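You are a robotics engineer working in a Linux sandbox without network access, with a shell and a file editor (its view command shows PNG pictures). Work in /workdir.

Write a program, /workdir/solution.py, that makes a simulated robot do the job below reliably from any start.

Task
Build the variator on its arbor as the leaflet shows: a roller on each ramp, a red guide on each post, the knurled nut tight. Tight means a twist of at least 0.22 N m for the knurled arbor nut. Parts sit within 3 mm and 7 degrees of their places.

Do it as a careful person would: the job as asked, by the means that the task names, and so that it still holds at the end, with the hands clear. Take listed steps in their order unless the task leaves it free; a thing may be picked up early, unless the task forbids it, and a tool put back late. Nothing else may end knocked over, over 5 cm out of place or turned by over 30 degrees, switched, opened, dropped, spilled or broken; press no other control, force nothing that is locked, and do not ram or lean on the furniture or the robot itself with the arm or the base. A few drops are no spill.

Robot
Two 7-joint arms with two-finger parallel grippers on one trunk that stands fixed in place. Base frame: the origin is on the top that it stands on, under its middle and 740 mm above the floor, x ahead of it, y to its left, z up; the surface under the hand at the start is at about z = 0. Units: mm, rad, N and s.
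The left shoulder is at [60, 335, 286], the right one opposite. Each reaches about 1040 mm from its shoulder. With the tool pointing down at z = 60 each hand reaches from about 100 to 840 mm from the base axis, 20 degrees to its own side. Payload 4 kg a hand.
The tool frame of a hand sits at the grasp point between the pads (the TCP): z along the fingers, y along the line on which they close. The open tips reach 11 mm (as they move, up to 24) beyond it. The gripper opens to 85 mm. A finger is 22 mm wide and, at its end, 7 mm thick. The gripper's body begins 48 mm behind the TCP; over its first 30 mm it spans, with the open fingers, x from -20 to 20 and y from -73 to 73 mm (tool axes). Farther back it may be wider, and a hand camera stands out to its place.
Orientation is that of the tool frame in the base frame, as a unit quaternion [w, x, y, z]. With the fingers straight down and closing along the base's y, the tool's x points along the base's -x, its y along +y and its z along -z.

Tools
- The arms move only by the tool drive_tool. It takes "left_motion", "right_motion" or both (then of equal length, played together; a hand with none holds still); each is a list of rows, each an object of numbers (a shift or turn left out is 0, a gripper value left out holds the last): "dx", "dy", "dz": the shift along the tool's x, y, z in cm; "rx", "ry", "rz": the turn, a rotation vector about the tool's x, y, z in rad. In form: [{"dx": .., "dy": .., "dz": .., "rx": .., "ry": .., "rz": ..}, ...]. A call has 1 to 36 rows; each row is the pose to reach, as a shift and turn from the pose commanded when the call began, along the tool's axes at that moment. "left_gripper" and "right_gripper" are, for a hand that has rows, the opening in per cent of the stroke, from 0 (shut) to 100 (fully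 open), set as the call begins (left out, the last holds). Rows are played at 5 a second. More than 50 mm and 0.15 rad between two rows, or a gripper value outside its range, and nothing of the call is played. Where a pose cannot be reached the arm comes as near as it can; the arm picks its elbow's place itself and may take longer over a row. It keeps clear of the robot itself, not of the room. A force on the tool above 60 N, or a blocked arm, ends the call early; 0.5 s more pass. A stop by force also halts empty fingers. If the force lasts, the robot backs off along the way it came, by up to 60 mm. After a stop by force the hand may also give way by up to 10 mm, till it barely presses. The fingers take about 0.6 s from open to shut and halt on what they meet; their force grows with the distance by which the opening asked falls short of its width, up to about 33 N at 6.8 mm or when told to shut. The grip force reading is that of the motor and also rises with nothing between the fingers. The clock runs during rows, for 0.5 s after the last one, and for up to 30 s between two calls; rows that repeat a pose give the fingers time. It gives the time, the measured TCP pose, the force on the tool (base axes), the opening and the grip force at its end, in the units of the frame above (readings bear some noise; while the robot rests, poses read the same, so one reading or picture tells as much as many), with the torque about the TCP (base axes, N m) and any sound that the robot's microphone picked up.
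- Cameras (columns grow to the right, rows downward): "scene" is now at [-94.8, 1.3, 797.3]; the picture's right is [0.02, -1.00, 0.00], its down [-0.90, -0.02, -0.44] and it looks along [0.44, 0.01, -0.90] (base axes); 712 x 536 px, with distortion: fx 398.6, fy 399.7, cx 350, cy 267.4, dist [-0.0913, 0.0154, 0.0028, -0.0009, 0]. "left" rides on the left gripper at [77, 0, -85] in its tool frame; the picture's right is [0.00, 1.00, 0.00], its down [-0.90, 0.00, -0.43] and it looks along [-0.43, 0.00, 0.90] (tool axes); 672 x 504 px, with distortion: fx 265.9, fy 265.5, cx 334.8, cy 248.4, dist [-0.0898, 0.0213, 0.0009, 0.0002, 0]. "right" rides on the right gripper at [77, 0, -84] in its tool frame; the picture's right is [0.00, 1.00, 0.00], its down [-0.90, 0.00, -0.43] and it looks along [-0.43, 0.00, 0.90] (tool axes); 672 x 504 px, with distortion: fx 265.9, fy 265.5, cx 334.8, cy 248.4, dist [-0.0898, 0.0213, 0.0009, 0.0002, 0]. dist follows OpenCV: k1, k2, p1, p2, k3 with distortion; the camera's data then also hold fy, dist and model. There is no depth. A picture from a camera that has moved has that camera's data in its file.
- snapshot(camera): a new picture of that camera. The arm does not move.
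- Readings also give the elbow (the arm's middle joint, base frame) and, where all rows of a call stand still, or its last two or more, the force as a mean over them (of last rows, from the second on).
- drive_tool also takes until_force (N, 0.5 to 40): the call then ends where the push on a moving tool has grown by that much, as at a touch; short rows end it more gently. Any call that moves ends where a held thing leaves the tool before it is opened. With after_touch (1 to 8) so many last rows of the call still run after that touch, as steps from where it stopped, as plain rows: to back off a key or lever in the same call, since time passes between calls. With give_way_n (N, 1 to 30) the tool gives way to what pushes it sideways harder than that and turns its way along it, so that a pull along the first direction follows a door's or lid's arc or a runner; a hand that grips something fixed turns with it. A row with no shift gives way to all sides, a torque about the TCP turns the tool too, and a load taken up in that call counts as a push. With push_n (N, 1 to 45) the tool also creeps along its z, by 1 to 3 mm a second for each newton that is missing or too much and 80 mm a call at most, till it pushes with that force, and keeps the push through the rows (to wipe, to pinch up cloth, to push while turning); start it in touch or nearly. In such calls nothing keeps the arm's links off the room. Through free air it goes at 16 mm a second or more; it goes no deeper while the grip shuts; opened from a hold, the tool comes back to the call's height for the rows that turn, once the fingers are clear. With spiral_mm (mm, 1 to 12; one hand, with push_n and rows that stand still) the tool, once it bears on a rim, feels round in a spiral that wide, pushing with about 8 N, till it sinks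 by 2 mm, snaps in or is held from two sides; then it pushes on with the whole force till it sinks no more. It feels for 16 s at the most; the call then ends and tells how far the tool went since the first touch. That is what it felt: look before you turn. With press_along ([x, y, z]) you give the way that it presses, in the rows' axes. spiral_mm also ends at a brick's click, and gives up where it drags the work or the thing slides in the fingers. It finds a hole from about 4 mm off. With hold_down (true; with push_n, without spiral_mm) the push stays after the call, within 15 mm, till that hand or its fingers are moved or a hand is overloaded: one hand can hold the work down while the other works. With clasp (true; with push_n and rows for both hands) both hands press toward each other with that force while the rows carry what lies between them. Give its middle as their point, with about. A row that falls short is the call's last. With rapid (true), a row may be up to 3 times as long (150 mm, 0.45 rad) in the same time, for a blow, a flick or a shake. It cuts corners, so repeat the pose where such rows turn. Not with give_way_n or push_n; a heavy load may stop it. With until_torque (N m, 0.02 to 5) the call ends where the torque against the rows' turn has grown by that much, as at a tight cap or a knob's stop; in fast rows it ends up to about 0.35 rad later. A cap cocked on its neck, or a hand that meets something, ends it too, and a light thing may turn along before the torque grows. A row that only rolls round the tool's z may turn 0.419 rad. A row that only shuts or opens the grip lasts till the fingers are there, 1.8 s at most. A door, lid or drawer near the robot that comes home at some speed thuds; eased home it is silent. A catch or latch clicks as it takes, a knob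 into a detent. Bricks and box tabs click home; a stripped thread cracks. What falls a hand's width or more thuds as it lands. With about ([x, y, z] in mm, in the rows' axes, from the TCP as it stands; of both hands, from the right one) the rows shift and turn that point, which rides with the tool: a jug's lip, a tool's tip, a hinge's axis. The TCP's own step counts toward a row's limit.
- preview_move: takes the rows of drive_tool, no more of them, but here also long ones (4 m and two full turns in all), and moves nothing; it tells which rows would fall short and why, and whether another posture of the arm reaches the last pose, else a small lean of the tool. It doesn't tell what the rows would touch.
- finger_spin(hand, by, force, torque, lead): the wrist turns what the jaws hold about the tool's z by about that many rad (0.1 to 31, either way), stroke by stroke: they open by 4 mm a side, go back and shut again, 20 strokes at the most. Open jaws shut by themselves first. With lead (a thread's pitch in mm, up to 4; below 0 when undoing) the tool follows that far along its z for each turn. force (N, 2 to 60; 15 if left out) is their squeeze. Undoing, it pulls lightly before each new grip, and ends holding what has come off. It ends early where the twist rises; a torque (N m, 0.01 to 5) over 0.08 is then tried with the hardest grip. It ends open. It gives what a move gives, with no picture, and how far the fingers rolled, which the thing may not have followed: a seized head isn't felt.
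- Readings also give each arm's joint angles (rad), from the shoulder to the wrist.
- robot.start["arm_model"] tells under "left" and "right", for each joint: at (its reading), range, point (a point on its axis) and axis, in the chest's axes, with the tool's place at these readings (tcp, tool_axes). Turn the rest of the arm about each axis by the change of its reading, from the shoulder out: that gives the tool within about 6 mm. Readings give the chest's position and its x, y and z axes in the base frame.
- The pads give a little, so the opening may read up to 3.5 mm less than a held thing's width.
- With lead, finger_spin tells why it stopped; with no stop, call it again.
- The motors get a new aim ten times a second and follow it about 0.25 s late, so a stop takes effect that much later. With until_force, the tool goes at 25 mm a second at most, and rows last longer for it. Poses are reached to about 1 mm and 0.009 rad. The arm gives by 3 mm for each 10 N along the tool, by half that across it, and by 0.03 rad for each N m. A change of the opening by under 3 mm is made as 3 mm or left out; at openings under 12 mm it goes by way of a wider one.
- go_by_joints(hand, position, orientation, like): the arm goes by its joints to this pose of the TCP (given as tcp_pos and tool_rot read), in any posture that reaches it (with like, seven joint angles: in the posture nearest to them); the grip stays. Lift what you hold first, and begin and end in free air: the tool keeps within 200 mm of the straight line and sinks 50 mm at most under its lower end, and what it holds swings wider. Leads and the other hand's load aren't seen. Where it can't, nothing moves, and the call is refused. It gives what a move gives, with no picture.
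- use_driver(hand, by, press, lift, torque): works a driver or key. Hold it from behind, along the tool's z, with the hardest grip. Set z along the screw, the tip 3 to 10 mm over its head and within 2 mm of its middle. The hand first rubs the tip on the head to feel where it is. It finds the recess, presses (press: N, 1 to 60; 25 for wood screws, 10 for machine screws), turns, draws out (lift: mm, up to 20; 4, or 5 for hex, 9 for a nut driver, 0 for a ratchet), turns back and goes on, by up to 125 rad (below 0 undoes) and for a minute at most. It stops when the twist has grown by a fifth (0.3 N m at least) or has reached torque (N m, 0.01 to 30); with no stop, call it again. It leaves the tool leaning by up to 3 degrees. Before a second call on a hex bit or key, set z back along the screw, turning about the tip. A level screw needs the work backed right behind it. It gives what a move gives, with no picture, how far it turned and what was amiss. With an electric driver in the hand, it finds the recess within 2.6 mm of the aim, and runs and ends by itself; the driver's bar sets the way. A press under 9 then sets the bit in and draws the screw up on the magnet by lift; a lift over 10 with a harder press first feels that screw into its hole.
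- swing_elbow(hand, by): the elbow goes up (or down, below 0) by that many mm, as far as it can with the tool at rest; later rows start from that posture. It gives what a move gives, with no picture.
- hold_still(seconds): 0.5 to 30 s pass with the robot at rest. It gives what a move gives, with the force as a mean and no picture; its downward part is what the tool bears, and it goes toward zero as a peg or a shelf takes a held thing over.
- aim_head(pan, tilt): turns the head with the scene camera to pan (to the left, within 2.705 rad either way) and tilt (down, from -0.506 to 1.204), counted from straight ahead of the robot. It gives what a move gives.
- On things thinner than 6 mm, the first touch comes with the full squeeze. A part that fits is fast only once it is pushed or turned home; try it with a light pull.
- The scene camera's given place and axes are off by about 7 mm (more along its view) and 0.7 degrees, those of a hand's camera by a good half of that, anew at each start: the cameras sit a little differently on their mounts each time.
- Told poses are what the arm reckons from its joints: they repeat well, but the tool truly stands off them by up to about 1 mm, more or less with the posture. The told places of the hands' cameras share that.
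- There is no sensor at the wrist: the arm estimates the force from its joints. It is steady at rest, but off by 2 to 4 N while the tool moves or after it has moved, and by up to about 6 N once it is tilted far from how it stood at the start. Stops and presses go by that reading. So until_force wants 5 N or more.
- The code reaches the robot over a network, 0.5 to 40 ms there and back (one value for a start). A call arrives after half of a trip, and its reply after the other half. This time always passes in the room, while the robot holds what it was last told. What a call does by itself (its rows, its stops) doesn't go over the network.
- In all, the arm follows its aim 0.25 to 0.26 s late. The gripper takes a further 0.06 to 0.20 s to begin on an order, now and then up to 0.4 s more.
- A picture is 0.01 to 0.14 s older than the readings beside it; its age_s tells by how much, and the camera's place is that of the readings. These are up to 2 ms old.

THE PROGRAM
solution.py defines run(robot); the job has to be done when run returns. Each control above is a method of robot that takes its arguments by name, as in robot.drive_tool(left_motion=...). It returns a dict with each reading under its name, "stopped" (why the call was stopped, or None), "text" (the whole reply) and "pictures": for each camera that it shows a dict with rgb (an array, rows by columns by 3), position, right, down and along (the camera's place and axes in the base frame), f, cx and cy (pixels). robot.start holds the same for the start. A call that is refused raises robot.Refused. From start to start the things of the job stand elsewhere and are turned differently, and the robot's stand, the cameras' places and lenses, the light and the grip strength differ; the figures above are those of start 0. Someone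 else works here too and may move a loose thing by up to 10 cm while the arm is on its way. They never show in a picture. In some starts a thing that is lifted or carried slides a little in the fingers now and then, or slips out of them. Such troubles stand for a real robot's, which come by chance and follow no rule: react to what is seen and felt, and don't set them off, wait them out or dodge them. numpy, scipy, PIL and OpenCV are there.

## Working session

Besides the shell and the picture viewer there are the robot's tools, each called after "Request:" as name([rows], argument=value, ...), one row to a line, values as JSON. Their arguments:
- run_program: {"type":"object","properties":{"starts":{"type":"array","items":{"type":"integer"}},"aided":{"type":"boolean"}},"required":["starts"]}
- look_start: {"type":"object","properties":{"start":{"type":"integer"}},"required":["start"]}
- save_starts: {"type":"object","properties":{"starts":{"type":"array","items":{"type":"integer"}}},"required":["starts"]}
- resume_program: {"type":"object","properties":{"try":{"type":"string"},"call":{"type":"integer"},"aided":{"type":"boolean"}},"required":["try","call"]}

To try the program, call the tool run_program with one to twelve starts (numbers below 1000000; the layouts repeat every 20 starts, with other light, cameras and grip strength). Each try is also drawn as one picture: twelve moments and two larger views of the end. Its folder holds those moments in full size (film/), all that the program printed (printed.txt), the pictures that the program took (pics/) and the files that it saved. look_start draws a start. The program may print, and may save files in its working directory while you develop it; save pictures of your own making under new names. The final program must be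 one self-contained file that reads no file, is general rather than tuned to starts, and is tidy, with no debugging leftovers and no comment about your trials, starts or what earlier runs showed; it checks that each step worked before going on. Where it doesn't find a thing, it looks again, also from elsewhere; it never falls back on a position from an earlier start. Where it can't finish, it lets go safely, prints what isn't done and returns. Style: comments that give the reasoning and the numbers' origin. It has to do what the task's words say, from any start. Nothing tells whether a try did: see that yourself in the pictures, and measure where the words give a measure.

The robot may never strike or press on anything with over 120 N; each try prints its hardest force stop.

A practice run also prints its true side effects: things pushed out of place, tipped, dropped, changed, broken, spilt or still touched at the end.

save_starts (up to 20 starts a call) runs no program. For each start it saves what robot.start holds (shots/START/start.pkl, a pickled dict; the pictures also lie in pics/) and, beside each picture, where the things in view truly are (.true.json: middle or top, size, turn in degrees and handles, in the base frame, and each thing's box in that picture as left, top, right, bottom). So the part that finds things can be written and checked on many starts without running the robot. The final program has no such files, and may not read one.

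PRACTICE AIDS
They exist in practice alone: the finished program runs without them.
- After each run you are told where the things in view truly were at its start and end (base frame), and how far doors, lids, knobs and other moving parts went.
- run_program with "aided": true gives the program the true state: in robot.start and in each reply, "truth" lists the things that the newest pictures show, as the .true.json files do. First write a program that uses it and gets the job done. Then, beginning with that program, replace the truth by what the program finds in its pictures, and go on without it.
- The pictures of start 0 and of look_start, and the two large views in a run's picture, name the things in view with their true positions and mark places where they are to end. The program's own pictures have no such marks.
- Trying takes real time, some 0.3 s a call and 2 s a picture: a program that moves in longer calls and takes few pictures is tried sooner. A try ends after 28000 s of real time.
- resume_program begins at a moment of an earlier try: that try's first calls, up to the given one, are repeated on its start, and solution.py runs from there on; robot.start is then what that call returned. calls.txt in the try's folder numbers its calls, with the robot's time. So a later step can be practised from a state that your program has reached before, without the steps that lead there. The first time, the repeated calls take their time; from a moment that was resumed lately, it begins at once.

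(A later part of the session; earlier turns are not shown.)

```bash
cd /workdir && cat src/60_finding.py src/70_planning.py
```

```text
# ---------------------------------------------------------------- finding parts

PEG = 8.0       # some parts are laid out on pegs this high
SEEN = 0.27     # true parts match by 0.35 to 0.8, other things by under 0.2


def right_colour(kind, T, views, others):
    """Whether a part of this kind at this pose has its colour in the views, and no other."""
    core, values = apply(T, 0.6 * kind.cloud), [np.zeros((1, 2))]
    for view in views:
        pixels = view.project(core[view.sees(core, others)])[None]
        if pixels.size:
            values.append(np.stack([sample(view.layer("colour", name), pixels)[0] for name in ("red", "yellow")], 1))
    red, yellow = np.vstack(values).mean(0)
    # Bare brass mirrors its surroundings, so the spacer does not look yellow from every side.
    return (red > 0.4) == (kind is GUIDE) and (kind is SPACER or (yellow > 0.4) == (kind is ROLLER))


def identify(bench, part, poses, views, reach, rise):
    """The best pose of a part in the views, near one of poses: up to reach beside, rise above or below.

    Gives (match, pose)."""
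    kind, others = part.kind, bench.solids(part)
    spot = poses[0][:3, 3]
    pixel = min(np.linalg.norm(view.eye - spot) / view.focal[0] for view in views)      # in mm
    step = max(2 * pixel, reach / 8)
    offsets = grid(steps(reach, step), steps(reach, step), steps(rise, 1.5 * step))
    around = spot + grid(*[steps(1, 0.5)] * 3) * (kind.radius + reach)
    blocking = [(shape, T) for shape, T in others if any(
        shape.hides(apply(inverse(T), around), apply(inverse(T), view.eye), 5).any() for view in views)]
    best = 0.0, None
    for _, T in search(kind.shape, poses, offsets, views, round(0.6 * step / pixel, 1), blocking)[:6]:
        T = search(kind.shape, [T], grid(*[steps(step, step / 2)] * 3), views, 0.8, blocking)[0][1]
        T = fit(kind.shape, T, views, (2, 2, 2, 0.1, 0.1, 0.1), 3.0, blocking)
        score = match(kind.shape, T, views, blocking)
        # A part seldom leans, so it is taken to lie flat unless that fits clearly worse.
        up = min((T[:3, :3] @ rest[2, :3] for rest in kind.rests), key=slant)
        if kind.round and slant(T[:3, 2]) > 2.5:
            up = -T[:3, 2]
        elif kind.round and abs(T[2, 2]) < 0.3:
            up = unit(UP - T[:3, 2] * T[2, 2])
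        if slant(up) < 0.3:
            flat = pose(T[:3, 3], pose(turn=unit(np.cross(up, UP)) * slant(up))[:3, :3] @ T[:3, :3])
            flat = fit(kind.shape, flat, views, (2, 2, 2, 0, 0, 0.1), 2.0, blocking)
            # What it lies on, the floor or a peg, gives its height better than the pictures do.
            gap = apply(flat, kind.cloud)[:, 2].min() - bench.floor(flat[None, :3, 3])[0]
            for rest in (0, PEG):
                if abs(gap - rest) < 1.8:
                    flat = fit(kind.shape, shift(z=rest - gap) @ flat, views, (2, 2, 0, 0, 0, 0.1), 2.0, blocking)
            flat_score = match(kind.shape, flat, views, blocking)
            if flat_score > (0.95 if slant(up) > 0.12 else 0.8) * score:
                score, T = max(score, flat_score) + 0.01, flat
        # It can neither sink into other things nor float higher than a peg.
        if (score > best[0] and -2.5 < bench.room(apply(T, kind.cloud), bench.floors + others) < PEG + 2.5
                and right_colour(kind, T, views, blocking)):
            best = score, kind.tidy(T)
    return best


def track_stack(bench, views, newcomer=None):
    """Measure the fitted pulley and plate anew: they turn freely, and take other parts along."""
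    riders = [part for part in bench.parts if part.kind in (PULLEY, ROLLER, PLATE, GUIDE)
              and (part.fitted or part is newcomer)]
    if not bench.of(PULLEY)[0].fitted:
        return
    # A post's edges alone can be mixed up with those of its notch, so all riders are first turned as one.
    turns = steps(0.3, 0.01)
    about = [bench.arbor @ spin(z=turn) @ inverse(bench.arbor) for turn in turns]
    votes = np.zeros(len(turns))
    for part, view in product(riders, views):
        points, _, normals = visible_edges(part.kind.shape, part.pose, view, bench.solids(part))
        pixels = view.project(np.array([apply(T, points) for T in about]))
        # Only edges that a turn carries across themselves have a say; the rims do not.
        telling = np.abs((unit(pixels[len(turns) // 2 + 1] - pixels[len(turns) // 2]) * normals).sum(1)) > 0.5
        if telling.any():
            votes += agreement(view, pixels[:, telling], normals[telling], 0.8).sum(1)
    votes *= 1 - np.abs(turns)          # in doubt, the smaller turn
    moved = about[votes.argmax()]
    _log('  turn %.1f' % np.degrees(turns[votes.argmax()]))  #DEV
    for part in riders:
        part.pose = moved @ part.pose
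    for kind, carried in ((PULLEY, (PULLEY, ROLLER)), (PLATE, (PLATE, GUIDE))):
        part = bench.of(kind)[0]
        if part.fitted:
            T = fit(kind.shape, part.pose, views, (0.5, 0.5, 0, 0, 0, 0.02), 2.5, bench.solids(part))
            _log('  ' + kind.name, T[:3, 3] - part.pose[:3, 3], '%.1f -> %.1f deg' % (np.degrees(heading(part.pose[:3, 0])), np.degrees(heading(T[:3, 0]))), _truth(kind, T))  #DEV
            moved = T @ inverse(part.pose)
            for rider in riders:
                if rider.kind in carried:
                    rider.pose = moved @ rider.pose


class Survey:
    """Views from above, laid together as maps of the bench: of clutter, of red and of yellow."""

    CELL = 3.0

    def __init__(self, bench, views):
        self.bench, self.views = bench, views
        xs, ys = np.arange(0, 800, self.CELL), steps(720, self.CELL)
        self.ground = grid(xs, ys, [0]).reshape(len(xs), len(ys), 3)
        self.ground[..., 2] = bench.floor(self.ground)
        points = self.ground + 10 * UP                  # about the height of a small part's middle
        self.maps = {name: np.zeros(points.shape[:2]) for name in (None, "red", "yellow")}
        weights, self.cover = np.full(points.shape[:2], 1e-3), np.zeros(points.shape[:2])
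        for view in views:
            pixels, distance = view.project(points), np.linalg.norm(points - view.eye, axis=2)
            seen = view.within(pixels) & (distance < 620)
            seen[seen] = view.sees(points[seen], bench.screens)
            seen = cv2.erode(seen.astype(np.uint8), np.ones((3, 3)))
            # Near views count most: they are sharper and look down more steeply.
            weight = seen * (300 / distance) ** 4
            weights += weight
            self.cover += seen
            for name, total in self.maps.items():
                total += weight * sample(view.layer("colour", name) if name else view.layer("clutter"), pixels)
        for total in self.maps.values():
            total /= weights

    def sightings(self, part):
        """Where the views may show this part, apart from the known ones: (match, pose), best first."""
        kind, bench = part.kind, self.bench
        level = cv2.GaussianBlur(self.maps[kind.colour], (0, 0), 0.45 * kind.radius / self.CELL)
        peaks = (level == maximum_filter(level, 5)) & (level > (0.15 if kind.count > 1 else 0.07)) & (self.cover >= 2)
        spots = self.ground[peaks][np.argsort(-level[peaks])]
        for other in bench.parts:
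            if other is not part and other.pose is not None and (not other.fitted or other.kind is kind):
                spots = spots[np.hypot(*(spots - other.pose[:3, 3]).T[:2]) > other.kind.radius]
        found = []
        for spot in spots[:4 if kind.radius > 30 else 10]:
            around = spot + grid(steps(12, 12), steps(12, 12), [12])
            views = [view for view in self.views if view.sees(around, bench.screens).mean() > 0.7]
            views = sorted(views, key=lambda view: np.linalg.norm(view.eye - spot))[:4]
            if len(views) >= 2:
                # At the board's edge it may lie on the table or the board; on that, also on a peg.
                spot[2] = 10 if spot[2] < 20 else spot[2] + 5
                poses = [kind.lying(turn, spot) for turn in kind.turns(kind.round and not kind.colour)]
                score, T = identify(bench, part, poses, views, 9 if kind.colour else 18, 11)
                if score > 0.6 * SEEN:
                    found.append((score, T))
        return sorted(found, key=lambda r: -r[0])

    @cached_property
    def bare_spots(self):
        """Level places on the table or the board where nothing was seen, at least 55 mm apart."""
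        size = np.ones((23, 23))                        # 69 mm: a small part and the fingers round it
        x, y, height = self.ground.transpose(2, 0, 1)
        bare = (cv2.dilate(height, size) == cv2.erode(height, size)) & (height < 20) & (self.cover >= 2)
        bare &= (x > 100) & (x < 600) & (np.abs(y) < 520)      # well inside the table's edges
        clutter = np.where(bare, cv2.dilate(self.maps[None], size), 1)[::3, ::3].ravel()
        chosen = []
        for spot in self.ground[::3, ::3].reshape(-1, 3)[np.argsort(clutter)[:(clutter < 0.16).sum()]]:
            if not chosen or np.linalg.norm(chosen - spot, axis=1).min() > 55:
                chosen.append(spot)
        return chosen


# Bearings from an arm's foot (toward its own side) and distances of the views from above.
SURVEY_ROUNDS = [[(-1.2, 300), (-0.72, 430), (-0.35, 300), (0.05, 430), (0.55, 320)],
                 [(-1.35, 360), (-0.95, 500), (-0.55, 350), (-0.2, 560), (0.15, 320), (0.45, 560), (1.0, 380)]]


class Finder:
    """Looks for parts: first where they are thought to be, then round there, then everywhere."""

    def __init__(self, bench):
        self.bench = bench
        self.survey = None
        self.rounds = 0

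    def overview(self, arm):
        views = []
        for bearing, distance in SURVEY_ROUNDS[self.rounds % 2]:
            point = apply(pose(arm.shoulder * (1, 1, 0), (0, 0, arm.side * bearing)), (distance, 0, 220))
            try:
                self.bench.travel(arm, arm.facing(point), 85)
            except Miss:
                continue
            views.append(arm.look())
        return views

    def take_stock(self, views):
        """Find all loose parts anew. The plainest kinds go first, and so rule out their places."""
        self.survey, self.rounds = Survey(self.bench, views), self.rounds + 1
        for part in self.bench.parts:
            part.pose = part.pose if part.fitted else None
        for kind in (PULLEY, PLATE, GUIDE, SPACER, ROLLER, WASHER, NUT, BOSS):
            missing = [part for part in self.bench.of(kind) if not part.fitted]
            for score, T in self.survey.sightings(missing[0]) if missing else ():
                known = [part.pose for part in self.bench.of(kind) if part.pose is not None]
                if missing and score > SEEN * (0.6 if kind is GUIDE else 1) and all(apart(T, other) > kind.radius for other in known):
                    missing.pop().pose = T

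    def close_ups(self, point, part, scale=1.0):
        """Three views of a point from different sides, by whichever arm gets there best."""
        bench, options = self.bench, []
        around, solids = point + grid(*[steps(8, 8)] * 2, [4]), bench.solids(part)
        for arm, roll, lean, far in product(bench.arms, steps(2.1, 0.7), ((0, 0), (0, 0.35), (0, 0.7), (0, -0.3)),
                                            (65, 95, 130)):
            T = arm.facing(point, roll, lean)
            poses = np.array([T @ shift(-x * scale, -y * scale, -far * scale) for x, y in ((25, 55), (75, 0), (25, -55))])
            cost = (arm.strain(poses).max() + (arm is not bench.active) + far / 40 + 1.5 * abs(lean[1])
                    + 0.15 * abs(roll - arm.posture[5]) + min(arm.strain(T[None])[0], 1.5))
            if cost < np.inf:
                options.append((cost, arm, poses))
        rated = []
        for cost, arm, poses in sorted(options, key=lambda option: option[0]):
            if len(rated) < 12 and all(bench.freedom(arm, T, 85) > 14 for T in poses):
                hidden = np.mean([np.any([shape.hides(apply(inverse(S), around), apply(inverse(S) @ T, CAMERA), -1)
                                          for shape, S in solids], axis=0) for T in poses])
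                rated.append((cost + 4 * hidden, arm, poses))
        for _, arm, poses in sorted(rated, key=lambda option: option[0])[:4]:
            views = []
            try:
                for T in sorted((poses, poses[::-1]), key=lambda order: apart(order[0], arm.aim))[0]:
                    bench.travel(arm, T, 85)
                    views.append(arm.look())
                return views
            except Miss:
                continue
        raise Miss(f"no view of the {part.kind.name}")

    def recheck(self, views):
        """Rollers and guides lie loose in their seats; one that the views miss there has to be looked for."""
        bench = self.bench
        for part in bench.of(GUIDE if bench.of(PLATE)[0].fitted else ROLLER):
            others = bench.solids(part)
            if part.fitted and sum(len(visible_edges(part.kind.shape, part.pose, view, others)[0]) for view in views) > 120:
                T = fit(part.kind.shape, part.pose, views, (0.7, 0.7, 0.7, 0.02, 0.02, 0.02), 3, others)
                _log('     re %.2f' % match(part.kind.shape, T, views, others), (T - part.pose)[:3, 3])  #DEV
                part.fitted = match(part.kind.shape, T, views, others) > SEEN

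    def confirm(self, part, *guesses):
        """Look closely for a part near some poses; note where it is, and tell whether it was there."""
        bench, kind = self.bench, part.kind
        views = self.close_ups(np.mean([apply(T, kind.middle) for T in guesses], axis=0), part)
        at_arbor = apart(guesses[0], bench.arbor) < 60
        if at_arbor:
            track_stack(bench, views, part if part.pose is guesses[0] else None)
        best = SEEN, None
        for thorough, T in product((False, True), guesses):
            poses = [T] + [pose(apply(T, kind.middle)) @ turn @ pose(-kind.middle) for turn in kind.turns(thorough)]
            found = identify(bench, part, poses, views, 14 if thorough else 6, 8 if thorough else 4)
            best = max(best, found, key=lambda result: result[0])
            # A fair match that is much as expected needs no search through all turns.
            if best[0] > 1.6 * SEEN and differ(nearest_twin(kind, best[1], T), best[1])[1] < 0.2:
                break
        part.pose = best[1]
        part.match = best[0]  #DEV
        if at_arbor and part.pose is not None:
            self.recheck(views)
        return part.pose is not None

    def on_shaft(self, part):
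        """A ring that falls over the arbor may slide down to its seat, or hang on the way."""
        kind = part.kind
        if kind not in STACK:
            return False
        seat, foot = STACK[kind], kind.cloud[:, 2].min()
        heights = np.arange(seat, max(SHOULDER - foot, seat + 8) + 8, 15)
        return self.confirm(part, *(self.bench.arbor @ shift(z=height) for height in heights))

    def locate(self, part):
        """Make sure of a part's pose, wherever it has got to."""
        last = part.pose
        if last is not None:
            if self.confirm(part, last) or (apart(last, self.bench.arbor) < 70 and self.on_shaft(part)):
                return
            print(f"The {part.kind.name} is not where it was; looking round there.")
            nearby = Survey(self.bench, self.close_ups(last[:3, 3], part, 2.2))
            if any(self.confirm(part, T) for _, T in nearby.sightings(part)[:2]):
                return
        print(f"Looking for the {part.kind.name} all over the bench.")
        arms = sorted(self.bench.arms, key=lambda arm: arm is not self.bench.active)
        self.take_stock([view for arm in arms for view in self.overview(arm)])
        part.pose = None
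        if not (any(self.confirm(part, T) for _, T in self.survey.sightings(part)[:4]) or self.on_shaft(part)):
            raise Miss(f"the {part.kind.name} was not found")


# ---------------------------------------------------------------- planning

# What a part can catch on as it comes down: the pocket's walls, the post, or else the shaft's top.
CATCH = {ROLLER: STACK[PULLEY] + 19.1, GUIDE: STACK[PULLEY] + 41}
STEEPEST = 1.06     # lean of the tool, 60 degrees: beyond it the finger links meet the table
PICK_PLAY = 7       # the jaws open this much wider than a part to come down round it
GRAZE = 0.7         # the tips may bear on the floor by this much; the arm gives 0.3 mm for each N


def nearest_twin(kind, T, seat):
    """Of all the turns in which a part fills the seat alike, the one nearest to the pose T."""
    if kind.round:
        axis = seat[:3, 2] * (1 if seat[:3, 2] @ T[:3, 2] >= 0 else -1)
        turn = unit(np.cross(T[:3, 2], axis)) * np.arccos(min(1.0, T[:3, 2] @ axis))
        return pose(seat[:3, 3], pose(turn=turn)[:3, :3] @ T[:3, :3])
    return min(seat @ kind.twins, key=lambda S: differ(S, T)[1])


def seats(bench, kind):
    """The places where parts of this kind belong."""
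    pulley, plate = bench.of(PULLEY)[0].pose, bench.of(PLATE)[0].pose
    if kind is ROLLER:
        # It comes to rest at the foot of its ramp, 25 mm from the axis; the fingers need 1.5 mm more.
        return [pulley @ pocket @ shift(26.5, 0, 20.3) @ spin(x=PI / 2) for pocket in SIXTHS]
    if kind is GUIDE:
        # Its slot has to take the post and its foot the plate's notch, so it goes midway between them.
        midway = blend(pulley @ shift(z=33), nearest_twin(PLATE, pulley, plate), 0.5)
        return [midway @ post @ shift(38.4, 0, 3.5) for post in THIRDS]
    turn = heading((pulley if kind is PLATE else bench.arbor)[:3, 0])
    return [pose(bench.arbor[:3, 3] + STACK[kind] * UP, (0, 0, turn))]


def free_seats(bench, kind):
    taken = [part.pose for part in bench.of(kind) if part.fitted]
    return [seat for seat in seats(bench, kind) if all(apart(seat, T) > 8 for T in taken)]


def way_out(tool):
    """The most upward way along which open pads slide off a part."""
    return unit(UP - tool[:3, 1] * tool[2, 1])


class Station:
    """Where a part is gripped or let go: a cost for each hold at each of the part's poses there.

    Reach and lean are rated for all at once; the slow test for clearance is made only of the favourites."""

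    def __init__(self, bench, arm, part, holds, usable, poses, costs, lean, play, drop=0.0):
        self.bench, self.arm, self.part, self.holds, self.poses = bench, arm, part, holds, np.array(poses)
        self.play, self.drop = play, drop       # how much wider the jaws open; how high it may be let go
        self.rises = {}
        self.costs = np.full((len(holds), len(poses)), np.inf, np.float32)
        frames, ups = np.array([grip for grip, _, _ in holds]), self.poses[:, 2, :3].T
        leans, slopes = np.arccos(np.clip(-frames[:, :3, 2] @ ups, -1, 1)), np.abs(frames[:, :3, 1] @ ups)
        hold, place = np.nonzero(usable[:, None] & (leans <= lean) & (slopes < 0.5))
        tools = self.poses[place] @ frames[hold]
        # The lowest corner of the pads shows at once which holds would reach into the floor.
        tips = np.array([fingertip(width) for _, width, _ in holds])[hold]
        lowest = tools[:, 2, 3] + tips * tools[:, 2, 2] - 11 * np.abs(tools[:, 2, 0])
        above = lowest + drop + GRAZE > bench.floor(self.poses[:, :3, 3])[place]
        hold, place, tools = hold[above], place[above], tools[above]
        self.usual = 0.6 + 0.2 * drop            # stands for the cost of clearance until that is tested
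        self.costs[hold, place] = (np.broadcast_to(costs, len(poses))[place] + self.usual + arm.strain(tools)
                                   + 2 * leans[hold, place] + 2.5 * leans[hold, place] ** 4 + 3 * slopes[hold, place])
        self.least = self.costs.min(1)

    def clearance(self, T, grip, width):
        """The cost of bringing the hand here: infinite if it would touch anything."""
        bench, tool = self.bench, T @ grip
        others, shut = bench.solids(self.part), apply(tool, hand_points(round(width)))
        if bench.room(shut, others, 1) < 0.4 or bench.room(shut, bench.floors, 1) < -GRAZE:
            return np.inf
        opened = apply(tool, hand_points(round(width + self.play)))
        swept = np.vstack([opened + rise * way_out(tool) for rise in (0, 8, 22)])
        room = bench.room(swept, others, 6)
        if room < 0.4 or bench.room(swept, [(self.part.kind.shape, T)], 1) < 0.4:
            return np.inf
        # The robot stops an arm some 15 to 30 mm short of its own body.
        aloof = bench.room(apply(tool, hand_points(85)), bench.body, 32)
        snags = sum(apart(tool, snag) < 12 and abs(tool[:3, 1] @ snag[:3, 1]) > 0.9 for snag in bench.snags)
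        barred = sum(np.less(differ(tool, T), (70, 0.4)).all() for T in self.arm.barred)
        return 0.15 * (6 - room) + 0.3 * (32 - aloof) + 3 * snags + 8 * barred

    def settle(self, hold):
        """Test the favourite for a hold. Gives (the part's pose, its rise) if that was tested before."""
        which = hold, self.costs[hold].argmin()
        T, (grip, width, _) = self.poses[which[1]], self.holds[hold]
        if which in self.rises:
            return T, self.rises[which]
        best = np.inf, 0.0
        for rise in np.arange(self.drop, -0.1, -0.75):
            cost = self.clearance(shift(z=rise) @ T, grip, width) + 0.25 * rise
            if cost >= best[0]:
                break
            best = cost, rise
        self.costs[which] += best[0] - self.usual
        self.rises[which], self.least[hold] = best[1], self.costs[hold].min()
        return None


def cheapest(choices):
    """The best of (arm, costs of the holds, stations): (cost, arm, hold, stations, their results), or None."""
    while True:
        totals = [costs + sum(station.least for station in stations) for _, costs, stations in choices]
        best = int(np.argmin([total.min() for total in totals]))
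        hold, (arm, _, stations) = int(totals[best].argmin()), choices[best]
        if totals[best][hold] == np.inf:
            return None
        results = []
        for station in stations:
            results.append(station.settle(hold))
            if results[-1] is None:
                break
        else:
            return totals[best][hold], arm, hold, stations, results


def reach_for(bench, part, holds, lean, play):
    """The best way to get at a part that stays where it is: (arm, grip, width)."""
    costs, everyone = np.array([cost for _, _, cost in holds]), np.ones(len(holds), bool)
    poses = part.pose @ (part.kind.twins if play else np.eye(4)[None])
    best = cheapest([(arm, costs, [Station(bench, arm, part, holds, everyone, poses,
                                           0.6 * (arm is not bench.active), lean, play)]) for arm in bench.arms])
    if best is None:
        raise Miss(f"no way was found to get at the {part.kind.name}")
    _, arm, hold, _, [(T, _)] = best
    return arm, inverse(part.pose) @ T @ holds[hold][0], holds[hold][1]


def pokes(part):
    """Holds with shut jaws whose tips stand just above the part's highest point."""
    cloud = apply(part.pose, part.kind.cloud)
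    top = cloud[cloud[:, 2] > cloud[:, 2].max() - 0.7].mean(0)
    return [(inverse(part.pose) @ pose(top + 2 * UP) @ turn @ spin(y=lean) @ OUTWARD
             @ shift(x, y, -fingertip(0) - 11 * np.tan(abs(lean))), 0, 0.1 * np.hypot(x, y))
            for turn, (lean, x, y) in product(yaws(12), grid([0, -0.5, 0.5], [0, -8, 8], [0, -4, 4]))]


def ease_of_regrip(bench, kind, turn, spot):
    """The cost of taking a part up again that is set down so, with the arm that suits it."""
    lean = slant(turn[:3, 2]) / 2 * (kind is not ROLLER)
    if lean < 0.3:
        return min(arm.strain(arm.facing(spot + 30 * UP)[None])[0] for arm in bench.arms)
    # To be stood up it is gripped from half way toward its top, with the camera on the low side.
    tool = pose(spot + 12 * UP, (0, 0, heading(turn[:3, 2]))) @ spin(y=lean) @ OUTWARD @ shift(z=-24)
    cost = min(arm.strain(tool[None])[0] for arm in bench.arms)
    clear = cost < np.inf and bench.room(apply(tool, hand_points(24)), bench.floors + bench.solids(), 4) > 3
    return cost if clear else np.inf


def goals(bench, part, spots, aside):
    """Where a part may be put, the best sorts first: (least cost, poses, their costs, lean, play, drop)."""
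    kind = part.kind
    # The nut is spun by the wrist, so the tool has to stand along the shaft. Between the posts and the
    # other rollers there is room only for upright fingers that open by a millimetre each.
    lean, play = {ROLLER: (0.12, 2), NUT: (0.12, 8)}.get(kind, (0.55, 6))
    shifts = (0, -1, 1) if kind is ROLLER else (0,)         # a roller finds the foot of its ramp by itself
    poses = [seat @ shift(x) @ kind.twins for seat in free_seats(bench, kind) for x in shifts]
    if not aside:
        yield 0.0, np.vstack(poses), 0.0, lean, play, kind.drop

    def like(turn):
        if kind.round:
            return abs(abs(part.pose[2, 2]) - abs(turn[2, 2])) < 0.1
        return part.pose[2, :3] @ turn[2, :3] > 0.95

    ready = kind.rests[0]
    again = 3 * like(ready) + 20 * (like(ready) and part.staged > 0)
    # Let go at a tilt of 15 degrees, well short of toppling, a part rocks back onto its foot.
    tipped = [spin(y=a) for a in (0.26, -0.26)] + [spin(x=a) for a in (0.26, -0.26)] * (not kind.round)
    sorts = [(2.0 + again, [ready]), (6.0 + again, [T @ ready for T in tipped] * (not like(ready))),
             (14.0, [turn for turn in kind.rests[1:] if not like(turn)] * (not like(ready) and not kind.round)),
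             (26.0, [turn for turn in kind.rests[1:] if like(turn)])]
    for least, rests in sorted(sorts, key=lambda sort: sort[0]):
        poses, costs = [], []
        for rest, yaw in product(rests, yaws(16)):
            lying = kind.lying(yaw @ rest, (0, 0, 0)) @ (kind.twins if kind is ROLLER else kind.twins[::24])
            for spot in spots:
                way = apart(part.pose, pose(spot)) + apart(pose(spot), bench.arbor)
                cost = ease_of_regrip(bench, kind, yaw @ rest, spot) + way / 700
                if cost < 4:
                    poses.extend(pose(spot) @ lying)
                    costs.extend([least + cost] * len(lying))
        if poses:
            yield least, poses, costs, STEEPEST, PICK_PLAY, 0.75


class Stuck(Miss):
    """The fingers have no room round a part."""


class Plan:
    """How a part is moved once: to its seat, or to a bare spot where it can be gripped better."""

    def __init__(self, bench, part, spots, holder=None, aside=False):
        """With a holder, that arm has the part already and only its goal is chosen. aside rules out the seat."""
        kind = part.kind
        holds = [(holder.grip, holder.span, 0.0)] if holder else kind.holds
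        costs, everyone = np.array([cost for _, _, cost in holds]), np.ones(len(holds), bool)
        picks = {holder: []} if holder else {
            arm: [Station(bench, arm, part, holds, everyone, part.pose @ kind.twins,
                          0.6 * (arm is not bench.active), STEEPEST, PICK_PLAY)] for arm in bench.arms}
        best, choices = None, []
        for least, *goal in goals(bench, part, spots, aside):
            if best and best[0] < least + 2:
                break
            for arm, pick in picks.items():
                usable = np.isfinite(pick[0].least) if pick else everyone
                choices.append((arm, costs, pick + [Station(bench, arm, part, holds, usable, *goal)]))
            best = cheapest(choices)
            if best and best[0] < 4:
                break
        if best is None:
            raise Stuck(f"no way was found to move the {kind.name}")
        self.cost, self.arm, hold, stations, results = best
        grip, self.span, _ = holds[hold]
        self.grip = grip if holder else inverse(part.pose) @ results[0][0] @ grip
        goal, self.rise = results[-1]
        self.goal = goal @ grip @ inverse(self.grip)
        self.play = stations[-1].play
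        self.seating = apart(self.goal, bench.arbor) < 50
        self.catch = CATCH.get(kind, SHAFT_TOP) - apply(self.goal, kind.cloud)[:, 2].min() - self.rise
```

```bash
cd /workdir && cat src/80_job.py
```

```text
# ---------------------------------------------------------------- the job

# Outward and sideways offsets of the aim, for further tries at a seat with half a millimetre of play.
NUDGES = [(0, 0), (0, 0), (0, 0.7), (0, -0.7), (0.8, 0), (-0.8, 0), (0.8, 1.2), (0.8, -1.2)]

PITCH = 1.25        # of the arbor's thread
TWIST = 0.33        # N m
HEAD_AIMS = [(0.0, 1.1), (0.3, 1.0), (-0.3, 1.0), (0.0, 0.8)]      # pan and tilt; the first shows the whole table


class Job:
    def __init__(self, robot):
        self.robot, self.bench = robot, Bench(robot)
        self.finder = Finder(self.bench)
        self.spots = []         # bare places to set parts down

    def get_bearings(self):
        """Find the arbor and the leaflet, measure the cameras' mounts and look for all parts."""
        bench = self.bench
        for arm in bench.arms:
            bench.park(arm)
        for pan, tilt in HEAD_AIMS:
            self.robot.aim_head(pan=pan, tilt=tilt)
            view = View(self.robot.snapshot(camera="scene")["pictures"]["scene"])
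            arbor = find_arbor(view)
            if arbor is not None:
                break
        else:
            raise Miss("the arbor was not found")
        leaflet = find_leaflet(view, arbor)
        bench.arbor, bench.board, bench.leaflet = arbor, arbor, arbor @ leaflet
        views = []
        for arm in bench.arms[::-1]:
            calibrate(bench, arm)
            bench.board, bench.leaflet = bench.arbor, bench.arbor @ leaflet
            _log(arm.name, 'fix', arm.fix[:3, 3], rotvec(arm.fix) * 100, 'arbor', bench.arbor[:3, 3], heading(bench.arbor[:3, 0]) * 100, 'leaflet', bench.leaflet[:3, 3], heading(bench.leaflet[:3, 0]) * 100)  #DEV
            views += self.finder.overview(arm)
        self.finder.take_stock(views)
        self.spots = self.finder.survey.bare_spots
        return True

    def plan(self, part, holder=None, aside=False):
        bench = self.bench
        spots = [spot for spot in self.spots if bench.room(spot + grid([0], [0], [10, 60]), bench.solids(part)) >= 30]
        return Plan(bench, part, spots, holder, aside)

    # -- one move of a part

    def grasp(self, part, arm, grip, span):
        """Bring open fingers down round a part and shut them."""
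        bench, kind = self.bench, part.kind
        tool = part.pose @ grip
        above = pose(32 * way_out(tool))
        bench.travel(arm, above @ tool, span + PICK_PLAY)
        if not arm.allowed([blend(above @ tool, tool, share) for share in (0.5, 1)]):
            arm.barred.append(tool)
            raise Miss(f"the {arm.name} arm cannot get down to the {kind.name} that way")
        # The last look before the grip is taken in the same posture, so the arm's own errors drop out.
        view, others = arm.look(), bench.solids(part)
        T = fit(kind.shape, part.pose, [view], (1, 1, 0, 0, 0, 0.04), 4, others)
        score = match(kind.shape, T, [view], others)
        _log('  hover', T[:3, 3] - part.pose[:3, 3], 'score %.2f' % score)  #DEV
        if score < 0.7 * SEEN:
            bench.snags.append(tool)
            raise Miss(f"the {kind.name} is no longer seen where it was")
        part.pose, tool = T, T @ grip
        arm.move(blend(tool, above @ tool, 0.75), pace=0.2)
        arm.feel(tool, way_out(tool), 10, 4)
        if (arm.tcp[:3, 3] - tool[:3, 3]) @ way_out(tool) > 1.5:
            bench.snags.append(tool)
            raise Miss(f"the fingers met something beside the {kind.name}")
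        # The pads will centre the part and square it up; along them it stays as it stands.
        off = inverse(tool) @ arm.tcp
        arm.jaws(0)
        _log('  grip', arm.tcp[:3, 3] - tool[:3, 3], 'width', arm.width, span, arm.force)  #DEV
        arm.grip, arm.span = grip @ shift(off[0, 3], 0, off[2, 3]), span
        if not arm.holding():
            bench.snags.append(tool)
            raise Miss(f"the jaws shut to {arm.width:.0f} mm on the {kind.name}")

    def lift(self, arm):
        """Raise the load clear of its neighbours and, if it is on the shaft, of that."""
        T, height = arm.aim @ inverse(arm.grip), 30
        if apart(T, self.bench.arbor) < 12:
            height = max(height, SHAFT_TOP + 6 - apply(T, arm.load.kind.cloud)[:, 2].min())
        arm.move(shift(z=height) @ arm.aim, pace=0.15)

    def release(self, arm, play, height=30):
        arm.load = None
        arm.jaws(arm.span + play)
        arm.move(pose(height * way_out(arm.aim)) @ arm.aim, pace=0.2)

    def check_load(self, arm, view):
        """Look how the part sits in the fingers, where it may have slid."""
        kind = arm.load.kind
        arm.check_grip()
        held, axes, has_slid = arm.tcp @ inverse(arm.grip), arm.tcp[:3, :3], False
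        T = fit(kind.shape, held, [view], (0.4, 0.25, 0.25, 0.004, 0.01, 0.01), 3, axes=axes)
        score = match(kind.shape, T, [view])
        # Between the pads it can slide in their plane and turn about the line of the grip.
        pads = arm.tcp @ shift(z=fingertip(arm.span) - 3)
        poses = [pads @ spin(y=turn) @ inverse(pads) @ held for turn in steps(0.6, 0.06)]
        for _, S in search(kind.shape, poses, grid(steps(1.5, 0.75), [0], steps(9, 0.75)) @ axes.T, [view], 0.8)[:3]:
            S = fit(kind.shape, S, [view], (0.5, 0.25, 1.5, 0.004, 0.06, 0.01), 2, axes=axes)
            slid = match(kind.shape, S, [view])
            # A shift along the line of sight hardly shows, and a small part can be fitted wrongly that way.
            shown = view.project(apply(nearest_twin(kind, T, S), kind.cloud)) - view.project(apply(T, kind.cloud))
            if np.linalg.norm(shown, axis=1).mean() < 2.5:
                continue
            if slid > score:  #DEV
                _log('     alt %.2f' % slid, (inverse(arm.tcp) @ S - inverse(arm.grip))[:3, 3], axes.T @ rotvec(S @ inverse(held)) * 100)  #DEV
            if slid > 1.2 * score + 0.05:
                T, score, has_slid = S, (slid - 0.05) / 1.2, True
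        _log('  load %.2f' % score, (inverse(arm.tcp) @ T - inverse(arm.grip))[:3, 3], axes.T @ rotvec(T @ inverse(held)) * 100, 'w', arm.width)  #DEV
        _held(arm)  #DEV
        arm.grip, arm.load.pose = inverse(T) @ arm.tcp, T
        if has_slid:
            raise Miss(f"the {kind.name} has slid in the fingers")

    def check_arbor(self, arm, view):
        """Measure the arbor, and the pulley and the plate on it, from where the arm now stands."""
        bench = self.bench
        shape, known = (PULLEY.shape, bench.of(PULLEY)[0].pose) if arm.load.kind is ROLLER else (ARBOR, bench.arbor)
        others = [thing for thing in bench.solids() if thing[0] not in (shape, CLEATS)]
        moved = pose((fit(shape, known, [view], (1, 1, 0, 0, 0, 0.01), 3, others) - known)[:3, 3])
        _log('  stack', moved[:3, 3])  #DEV
        bench.arbor = moved @ bench.arbor
        for part in bench.parts:
            if part.fitted:
                part.pose = moved @ part.pose
        track_stack(bench, [view])

    def aim_at(self, arm, plan):
        """Look at the load and its goal, and give the tool's pose for letting go."""
        def seat():
            return min(free_seats(self.bench, part.kind), key=lambda S: apart(S, plan.goal))

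        part, view = arm.load, arm.look()
        self.check_load(arm, view)
        if plan.seating:
            before = seat()
            self.check_arbor(arm, view)
            plan.goal = seat() @ inverse(before) @ plan.goal
        return shift(z=plan.rise) @ nearest_twin(part.kind, part.pose, plan.goal) @ arm.grip

    def lower(self, arm, tool, catch):
        """Go down to a pose; the load may meet something from catch above it. Tell how far it stays short."""
        height = arm.aim[2, 3] - tool[2, 3]
        arm.move(shift(z=max(height - 2, catch + 3)) @ tool, pace=0.2)
        if height > catch + 7:
            arm.feel(shift(z=catch + 3) @ tool, UP, 12, 4)
        _log('  pause', arm.tcp[:3, 3] - tool[:3, 3])  #DEV
        # A millimetre more than needed makes sure that the part bears, or that its bevel guides it in.
        touched = arm.feel(shift(z=-1.2) @ tool, UP, 12, np.clip(catch / 4, 2, 4))
        _log('  down', touched, arm.tcp[:3, 3] - tool[:3, 3], arm.force)  #DEV
        return arm.tcp[2, 3] - tool[2, 3]

    def insert(self, arm, plan, tool):
        """Bring the load down into its seat."""
        kind = arm.load.kind
        if kind in STACK:
            # The shaft stands firm, so a part that catches on it can feel its way round.
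            short = self.lower(arm, tool, plan.catch)
            for _ in range(3):
                if short < 3:
                    return
                arm.look()  #DEV
                arm.read(self.robot.drive_tool(**arm.rows([arm.aim]), push_n=10, spiral_mm=3,
                                               press_along=(-arm.aim[2, :3]).tolist()))
                short = arm.tcp[2, 3] - tool[2, 3]
                _log('  spiral', arm.tcp[:3, 3] - tool[:3, 3], arm.force)  #DEV
            if short < 3:
                return
        else:
            # The pulley would only be dragged round by that, so the part is lifted and aimed anew.
            for outward, sideways in NUDGES:
                radial = spin(z=heading((plan.goal - self.bench.arbor)[:3, 3]))
                if self.lower(arm, pose(apply(radial, (outward, sideways, 0))) @ tool, plan.catch) < min(3, 0.35 * plan.catch):
                    return
                arm.look()  #DEV
                arm.move(shift(z=plan.catch + 10) @ tool, pace=0.2)
                tool = self.aim_at(arm, plan)
        raise Miss(f"the {kind.name} did not go into its seat")

    def put(self, arm, plan):
        part = arm.load
        foot = apply(plan.goal, part.kind.cloud)[:, 2].min()
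        height = SHAFT_TOP + 12 - foot if plan.seating else 25
        self.bench.travel(arm, shift(z=height) @ plan.goal @ arm.grip)
        tool = self.aim_at(arm, plan)
        _log('  put', 'seat' if plan.seating else 'stage', (tool @ inverse(arm.grip))[:3, 3], 'rise', plan.rise, 'lean %.2f' % slant(-tool[:3, 2]))  #DEV
        if not plan.seating:
            if self.lower(arm, shift(z=0.9) @ tool, 2) > 3:
                self.spots = [spot for spot in self.spots if apart(pose(spot), plan.goal) > 20]
                raise Miss(f"something is in the way where the {part.kind.name} was to be set down")
            part.staged += 1
        elif part.kind is NUT:
            # The nut comes to rest on the thread about 8 mm above its seat.
            arm.move(shift(z=arm.aim[2, 3] - tool[2, 3] - 3) @ tool, pace=0.2)
            arm.feel(tool, UP, 6, 1.5)
            _log('  nut down', arm.tcp[:3, 3] - tool[:3, 3], arm.force)  #DEV
            return self.tighten(arm, part)
        else:
            self.insert(arm, plan, tool)
        arm.look()  #DEV
        part.pose = shift(z=-plan.rise) @ tool @ inverse(arm.grip)
        self.release(arm, plan.play, max(height, 25))

    # -- the nut

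    def tighten(self, arm, nut):
        """Spin the nut down until the twist has risen. Whether it is home then is seen afterwards."""
        arm.load, nut.tight = None, False
        # The hand follows the thread's lead, also if the nut does not, so it stops just under the seat.
        while not nut.tight and (arm.tcp @ inverse(arm.grip))[2, 3] > STACK[NUT] - 1.5:
            height = arm.tcp[2, 3]
            reply = arm.read(self.robot.finger_spin(hand=arm.name, by=12.5, lead=PITCH, torque=TWIST))
            _log('  spin', (arm.tcp @ inverse(arm.grip))[:3, 3], arm.force, arm.width, {k: v for k, v in reply.items() if k in ('stopped', 'fingers rolled', 'strokes')})  #DEV
            nut.tight = "torque asked for" in (reply["stopped"] or "")
            if reply["stopped"] or arm.tcp[2, 3] > height - 0.5:
                break
        nut.pose = self.bench.arbor @ shift(z=max(STACK[NUT], (arm.tcp @ inverse(arm.grip))[2, 3]))
        arm.move(shift(z=30) @ arm.aim, pace=0.2)

    def work_nut(self, nut):
        """The nut is on the shaft but not home and tight: turn it on, or take it off to start it anew."""
        arm, *hold = reach_for(self.bench, nut, NUT.holds, 0.2, PICK_PLAY)
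        self.grasp(nut, arm, *hold)
        if not nut.tight and nut.pose[2, 3] < STACK[NUT] + 6:
            return self.tighten(arm, nut)
        nut.tight = False
        for _ in range(6):      # its three or so calls' worth of thread, with some to spare
            reply = arm.read(self.robot.finger_spin(hand=arm.name, by=-12.5, lead=-PITCH))
            _log('  undo', (arm.tcp @ inverse(arm.grip))[:3, 3], arm.force, arm.width, reply['stopped'])  #DEV
            if reply["stopped"]:
                break
        if not arm.holding():
            raise Miss("the nut did not come off")
        arm.load = nut
        self.lift(arm)

    # -- putting things right

    def poke(self, part):
        """Where the fingers have no room round a part, drag it a little by its top."""
        bench, cloud = self.bench, apply(part.pose, part.kind.cloud)
        arm, grip, _ = reach_for(bench, part, pokes(part), 0.6, 0)
        tool = part.pose @ grip
        bench.travel(arm, shift(z=25) @ tool, 0)
        arm.move(shift(z=6) @ tool, pace=0.2)
        arm.feel(shift(z=-6) @ tool, UP, 6, 1.5)
        # The way with the most room for the part and the hand; each further time, the next best.
        points = np.vstack([cloud + 2 * UP, apply(arm.aim, hand_points(0))])
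        ways = sorted((12 * T[:3, 0] for T in yaws(8)), key=lambda way: -sum(
            bench.room(points + share * way, bench.solids(part), 10) for share in (0.5, 1)))
        way = ways[part.poked % len(ways)]
        part.poked += 1
        arm.drive([pose(way * share) @ arm.aim for share in np.linspace(0, 1, 7)[1:]], free=False, until_force=15)
        _log('  poke', way, arm.tcp[:3, 3] - tool[:3, 3], arm.force)  #DEV
        arm.move(shift(z=30) @ arm.aim, pace=0.2)

    def square_up(self):
        """The guides lock the plate to the pulley, so both can be turned to the leaflet's bearing by the hub."""
        bench, plate = self.bench, self.bench.of(PLATE)[0]
        turn = wrap(heading(bench.arbor[:3, 0]) - heading(plate.pose[:3, 0]), 2 * PI / 3)
        if abs(turn) < 0.06:        # half of the 7 degrees allowed
            return True
        _log('  square up %.1f' % np.degrees(turn))  #DEV
        arm, *hold = reach_for(bench, plate, PLATE.holds, 0.3, PICK_PLAY)
        self.grasp(plate, arm, *hold)
        moved = bench.arbor @ spin(z=turn) @ inverse(bench.arbor)
        arm.move(moved @ arm.aim, pace=0.2)
        for part in bench.parts:
            if part.fitted:
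                part.pose = moved @ part.pose
        self.release(arm, PICK_PLAY)
        views = self.finder.close_ups(apply(plate.pose, PLATE.middle), plate)
        track_stack(bench, views)
        self.finder.recheck(views)
        return False

    def recover(self):
        """After a miss: note a lost part, loosen empty jaws, and draw the hand up out of the work."""
        bench, arm = self.bench, self.bench.active
        if arm is None:
            return
        if arm.load and not arm.holding():
            part, arm.load = arm.load, None
            under = (arm.tcp @ inverse(arm.grip))[:3, 3]
            part.pose = part.kind.lying(part.kind.rests[0], [*under[:2], bench.floor(under[None])[0]])
        with suppress(Miss, self.robot.Refused):
            if not arm.load:
                arm.jaws(arm.width + 3)
            if bench.freedom(arm, arm.aim, arm.width) < 12:
                arm.move(pose(40 * way_out(arm.aim)) @ arm.aim, pace=0.2)

    # -- the whole

    def note_if_seated(self, part):
        """Mark a part as fitted if it was seen well within the 3 mm and 7 degrees of a free seat."""
        kind = part.kind
        for seat in free_seats(self.bench, kind):
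            seat = nearest_twin(kind, part.pose, seat @ shift(-1.3 * (kind is ROLLER)))
            way, angle = differ(part.pose, seat)
            if way < 10:  #DEV
                _log('  seat off', part.pose[:3, 3] - seat[:3, 3], 'angle %.1f' % np.degrees(angle))  #DEV
            if way < 2.3 and angle < 0.1 and (part.tight or kind is not NUT):
                turn = heading((part.pose @ inverse(seat))[:3, 0]) * (kind in (PULLEY, PLATE))
                part.pose, part.fitted = seat @ spin(z=turn), True
        return part.fitted

    def advance(self, part):
        """Look where a part is, and take it one move nearer to its seat."""
        bench, plan = self.bench, None
        if not (bench.active and bench.active.load):
            self.finder.locate(part)
            _found(part)  #DEV
            if self.note_if_seated(part):
                return
            if part.kind is NUT and apart(part.pose, bench.arbor) < 4 and slant(part.pose[:3, 2]) < 0.2:
                return self.work_nut(part)
            try:
                plan = self.plan(part)
            except Stuck as stuck:
                print(f"{stuck}; dragging it")
                return self.poke(part)
            _log('  plan', plan.arm.name, 'cost %.1f' % plan.cost, 'span', plan.span, 'seat' if plan.seating else 'stage', 'rise', plan.rise, 'lean %.2f' % slant(-(part.pose @ plan.grip)[:3, 2]), inverse(plan.grip)[:3, 3])  #DEV
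            self.grasp(part, plan.arm, plan.grip, plan.span)
            plan.arm.load = part
            self.lift(plan.arm)
            _held(plan.arm)  #DEV
        arm = bench.active
        # A seat is so narrow that the hold counts as it really turned out.
        self.put(arm, plan if plan and not plan.seating else self.plan(part, arm))

    def persist(self, step, tries):
        """Repeat a step until it tells that it is done."""
        for _ in range(tries):
            try:
                if step():
                    return True
            except (Miss, self.robot.Refused) as miss:
                print(miss)
                self.recover()
        return False

    def build(self):
        """Fit the parts in the leaflet's order. One that is later missed in its seat comes up again."""
        bench = self.bench
        for _ in range(2 * len(bench.parts)):
            _checkpoint(self)  #DEV
            part = next((part for part in bench.parts if not part.fitted), None)
            if part is None:
                return
            if part.kind is WASHER:
                self.persist(self.square_up, 3)
            # Turning a guide over takes up to three moves; the rest is for slips and misses.
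            if not self.persist(lambda: self.advance(part) or part.fitted, 16):
                return

    def put_aside(self):
        """Set down what a hand still holds, and tell whether both are empty."""
        arm = self.bench.active
        if arm and arm.load:
            self.put(arm, self.plan(arm.load, arm, aside=True))
        return True

    def clear_hands(self):
        if self.bench.active:
            self.bench.park(self.bench.active)
        return True


def run(robot):
    job = Job(robot)
    if _restore(job) or job.persist(job.get_bearings, 3):  #DEV
        job.build()  #DEV
        _after(job)  #DEV
    if False:  #DEV
        job.build()
    job.persist(job.put_aside, 4)
    job.persist(job.clear_hands, 3)
    undone = [part.kind.name for part in job.bench.parts if not part.fitted]
    print("Not fitted: " + ", ".join(undone) if undone else "The variator is built and its nut is tight.")
```

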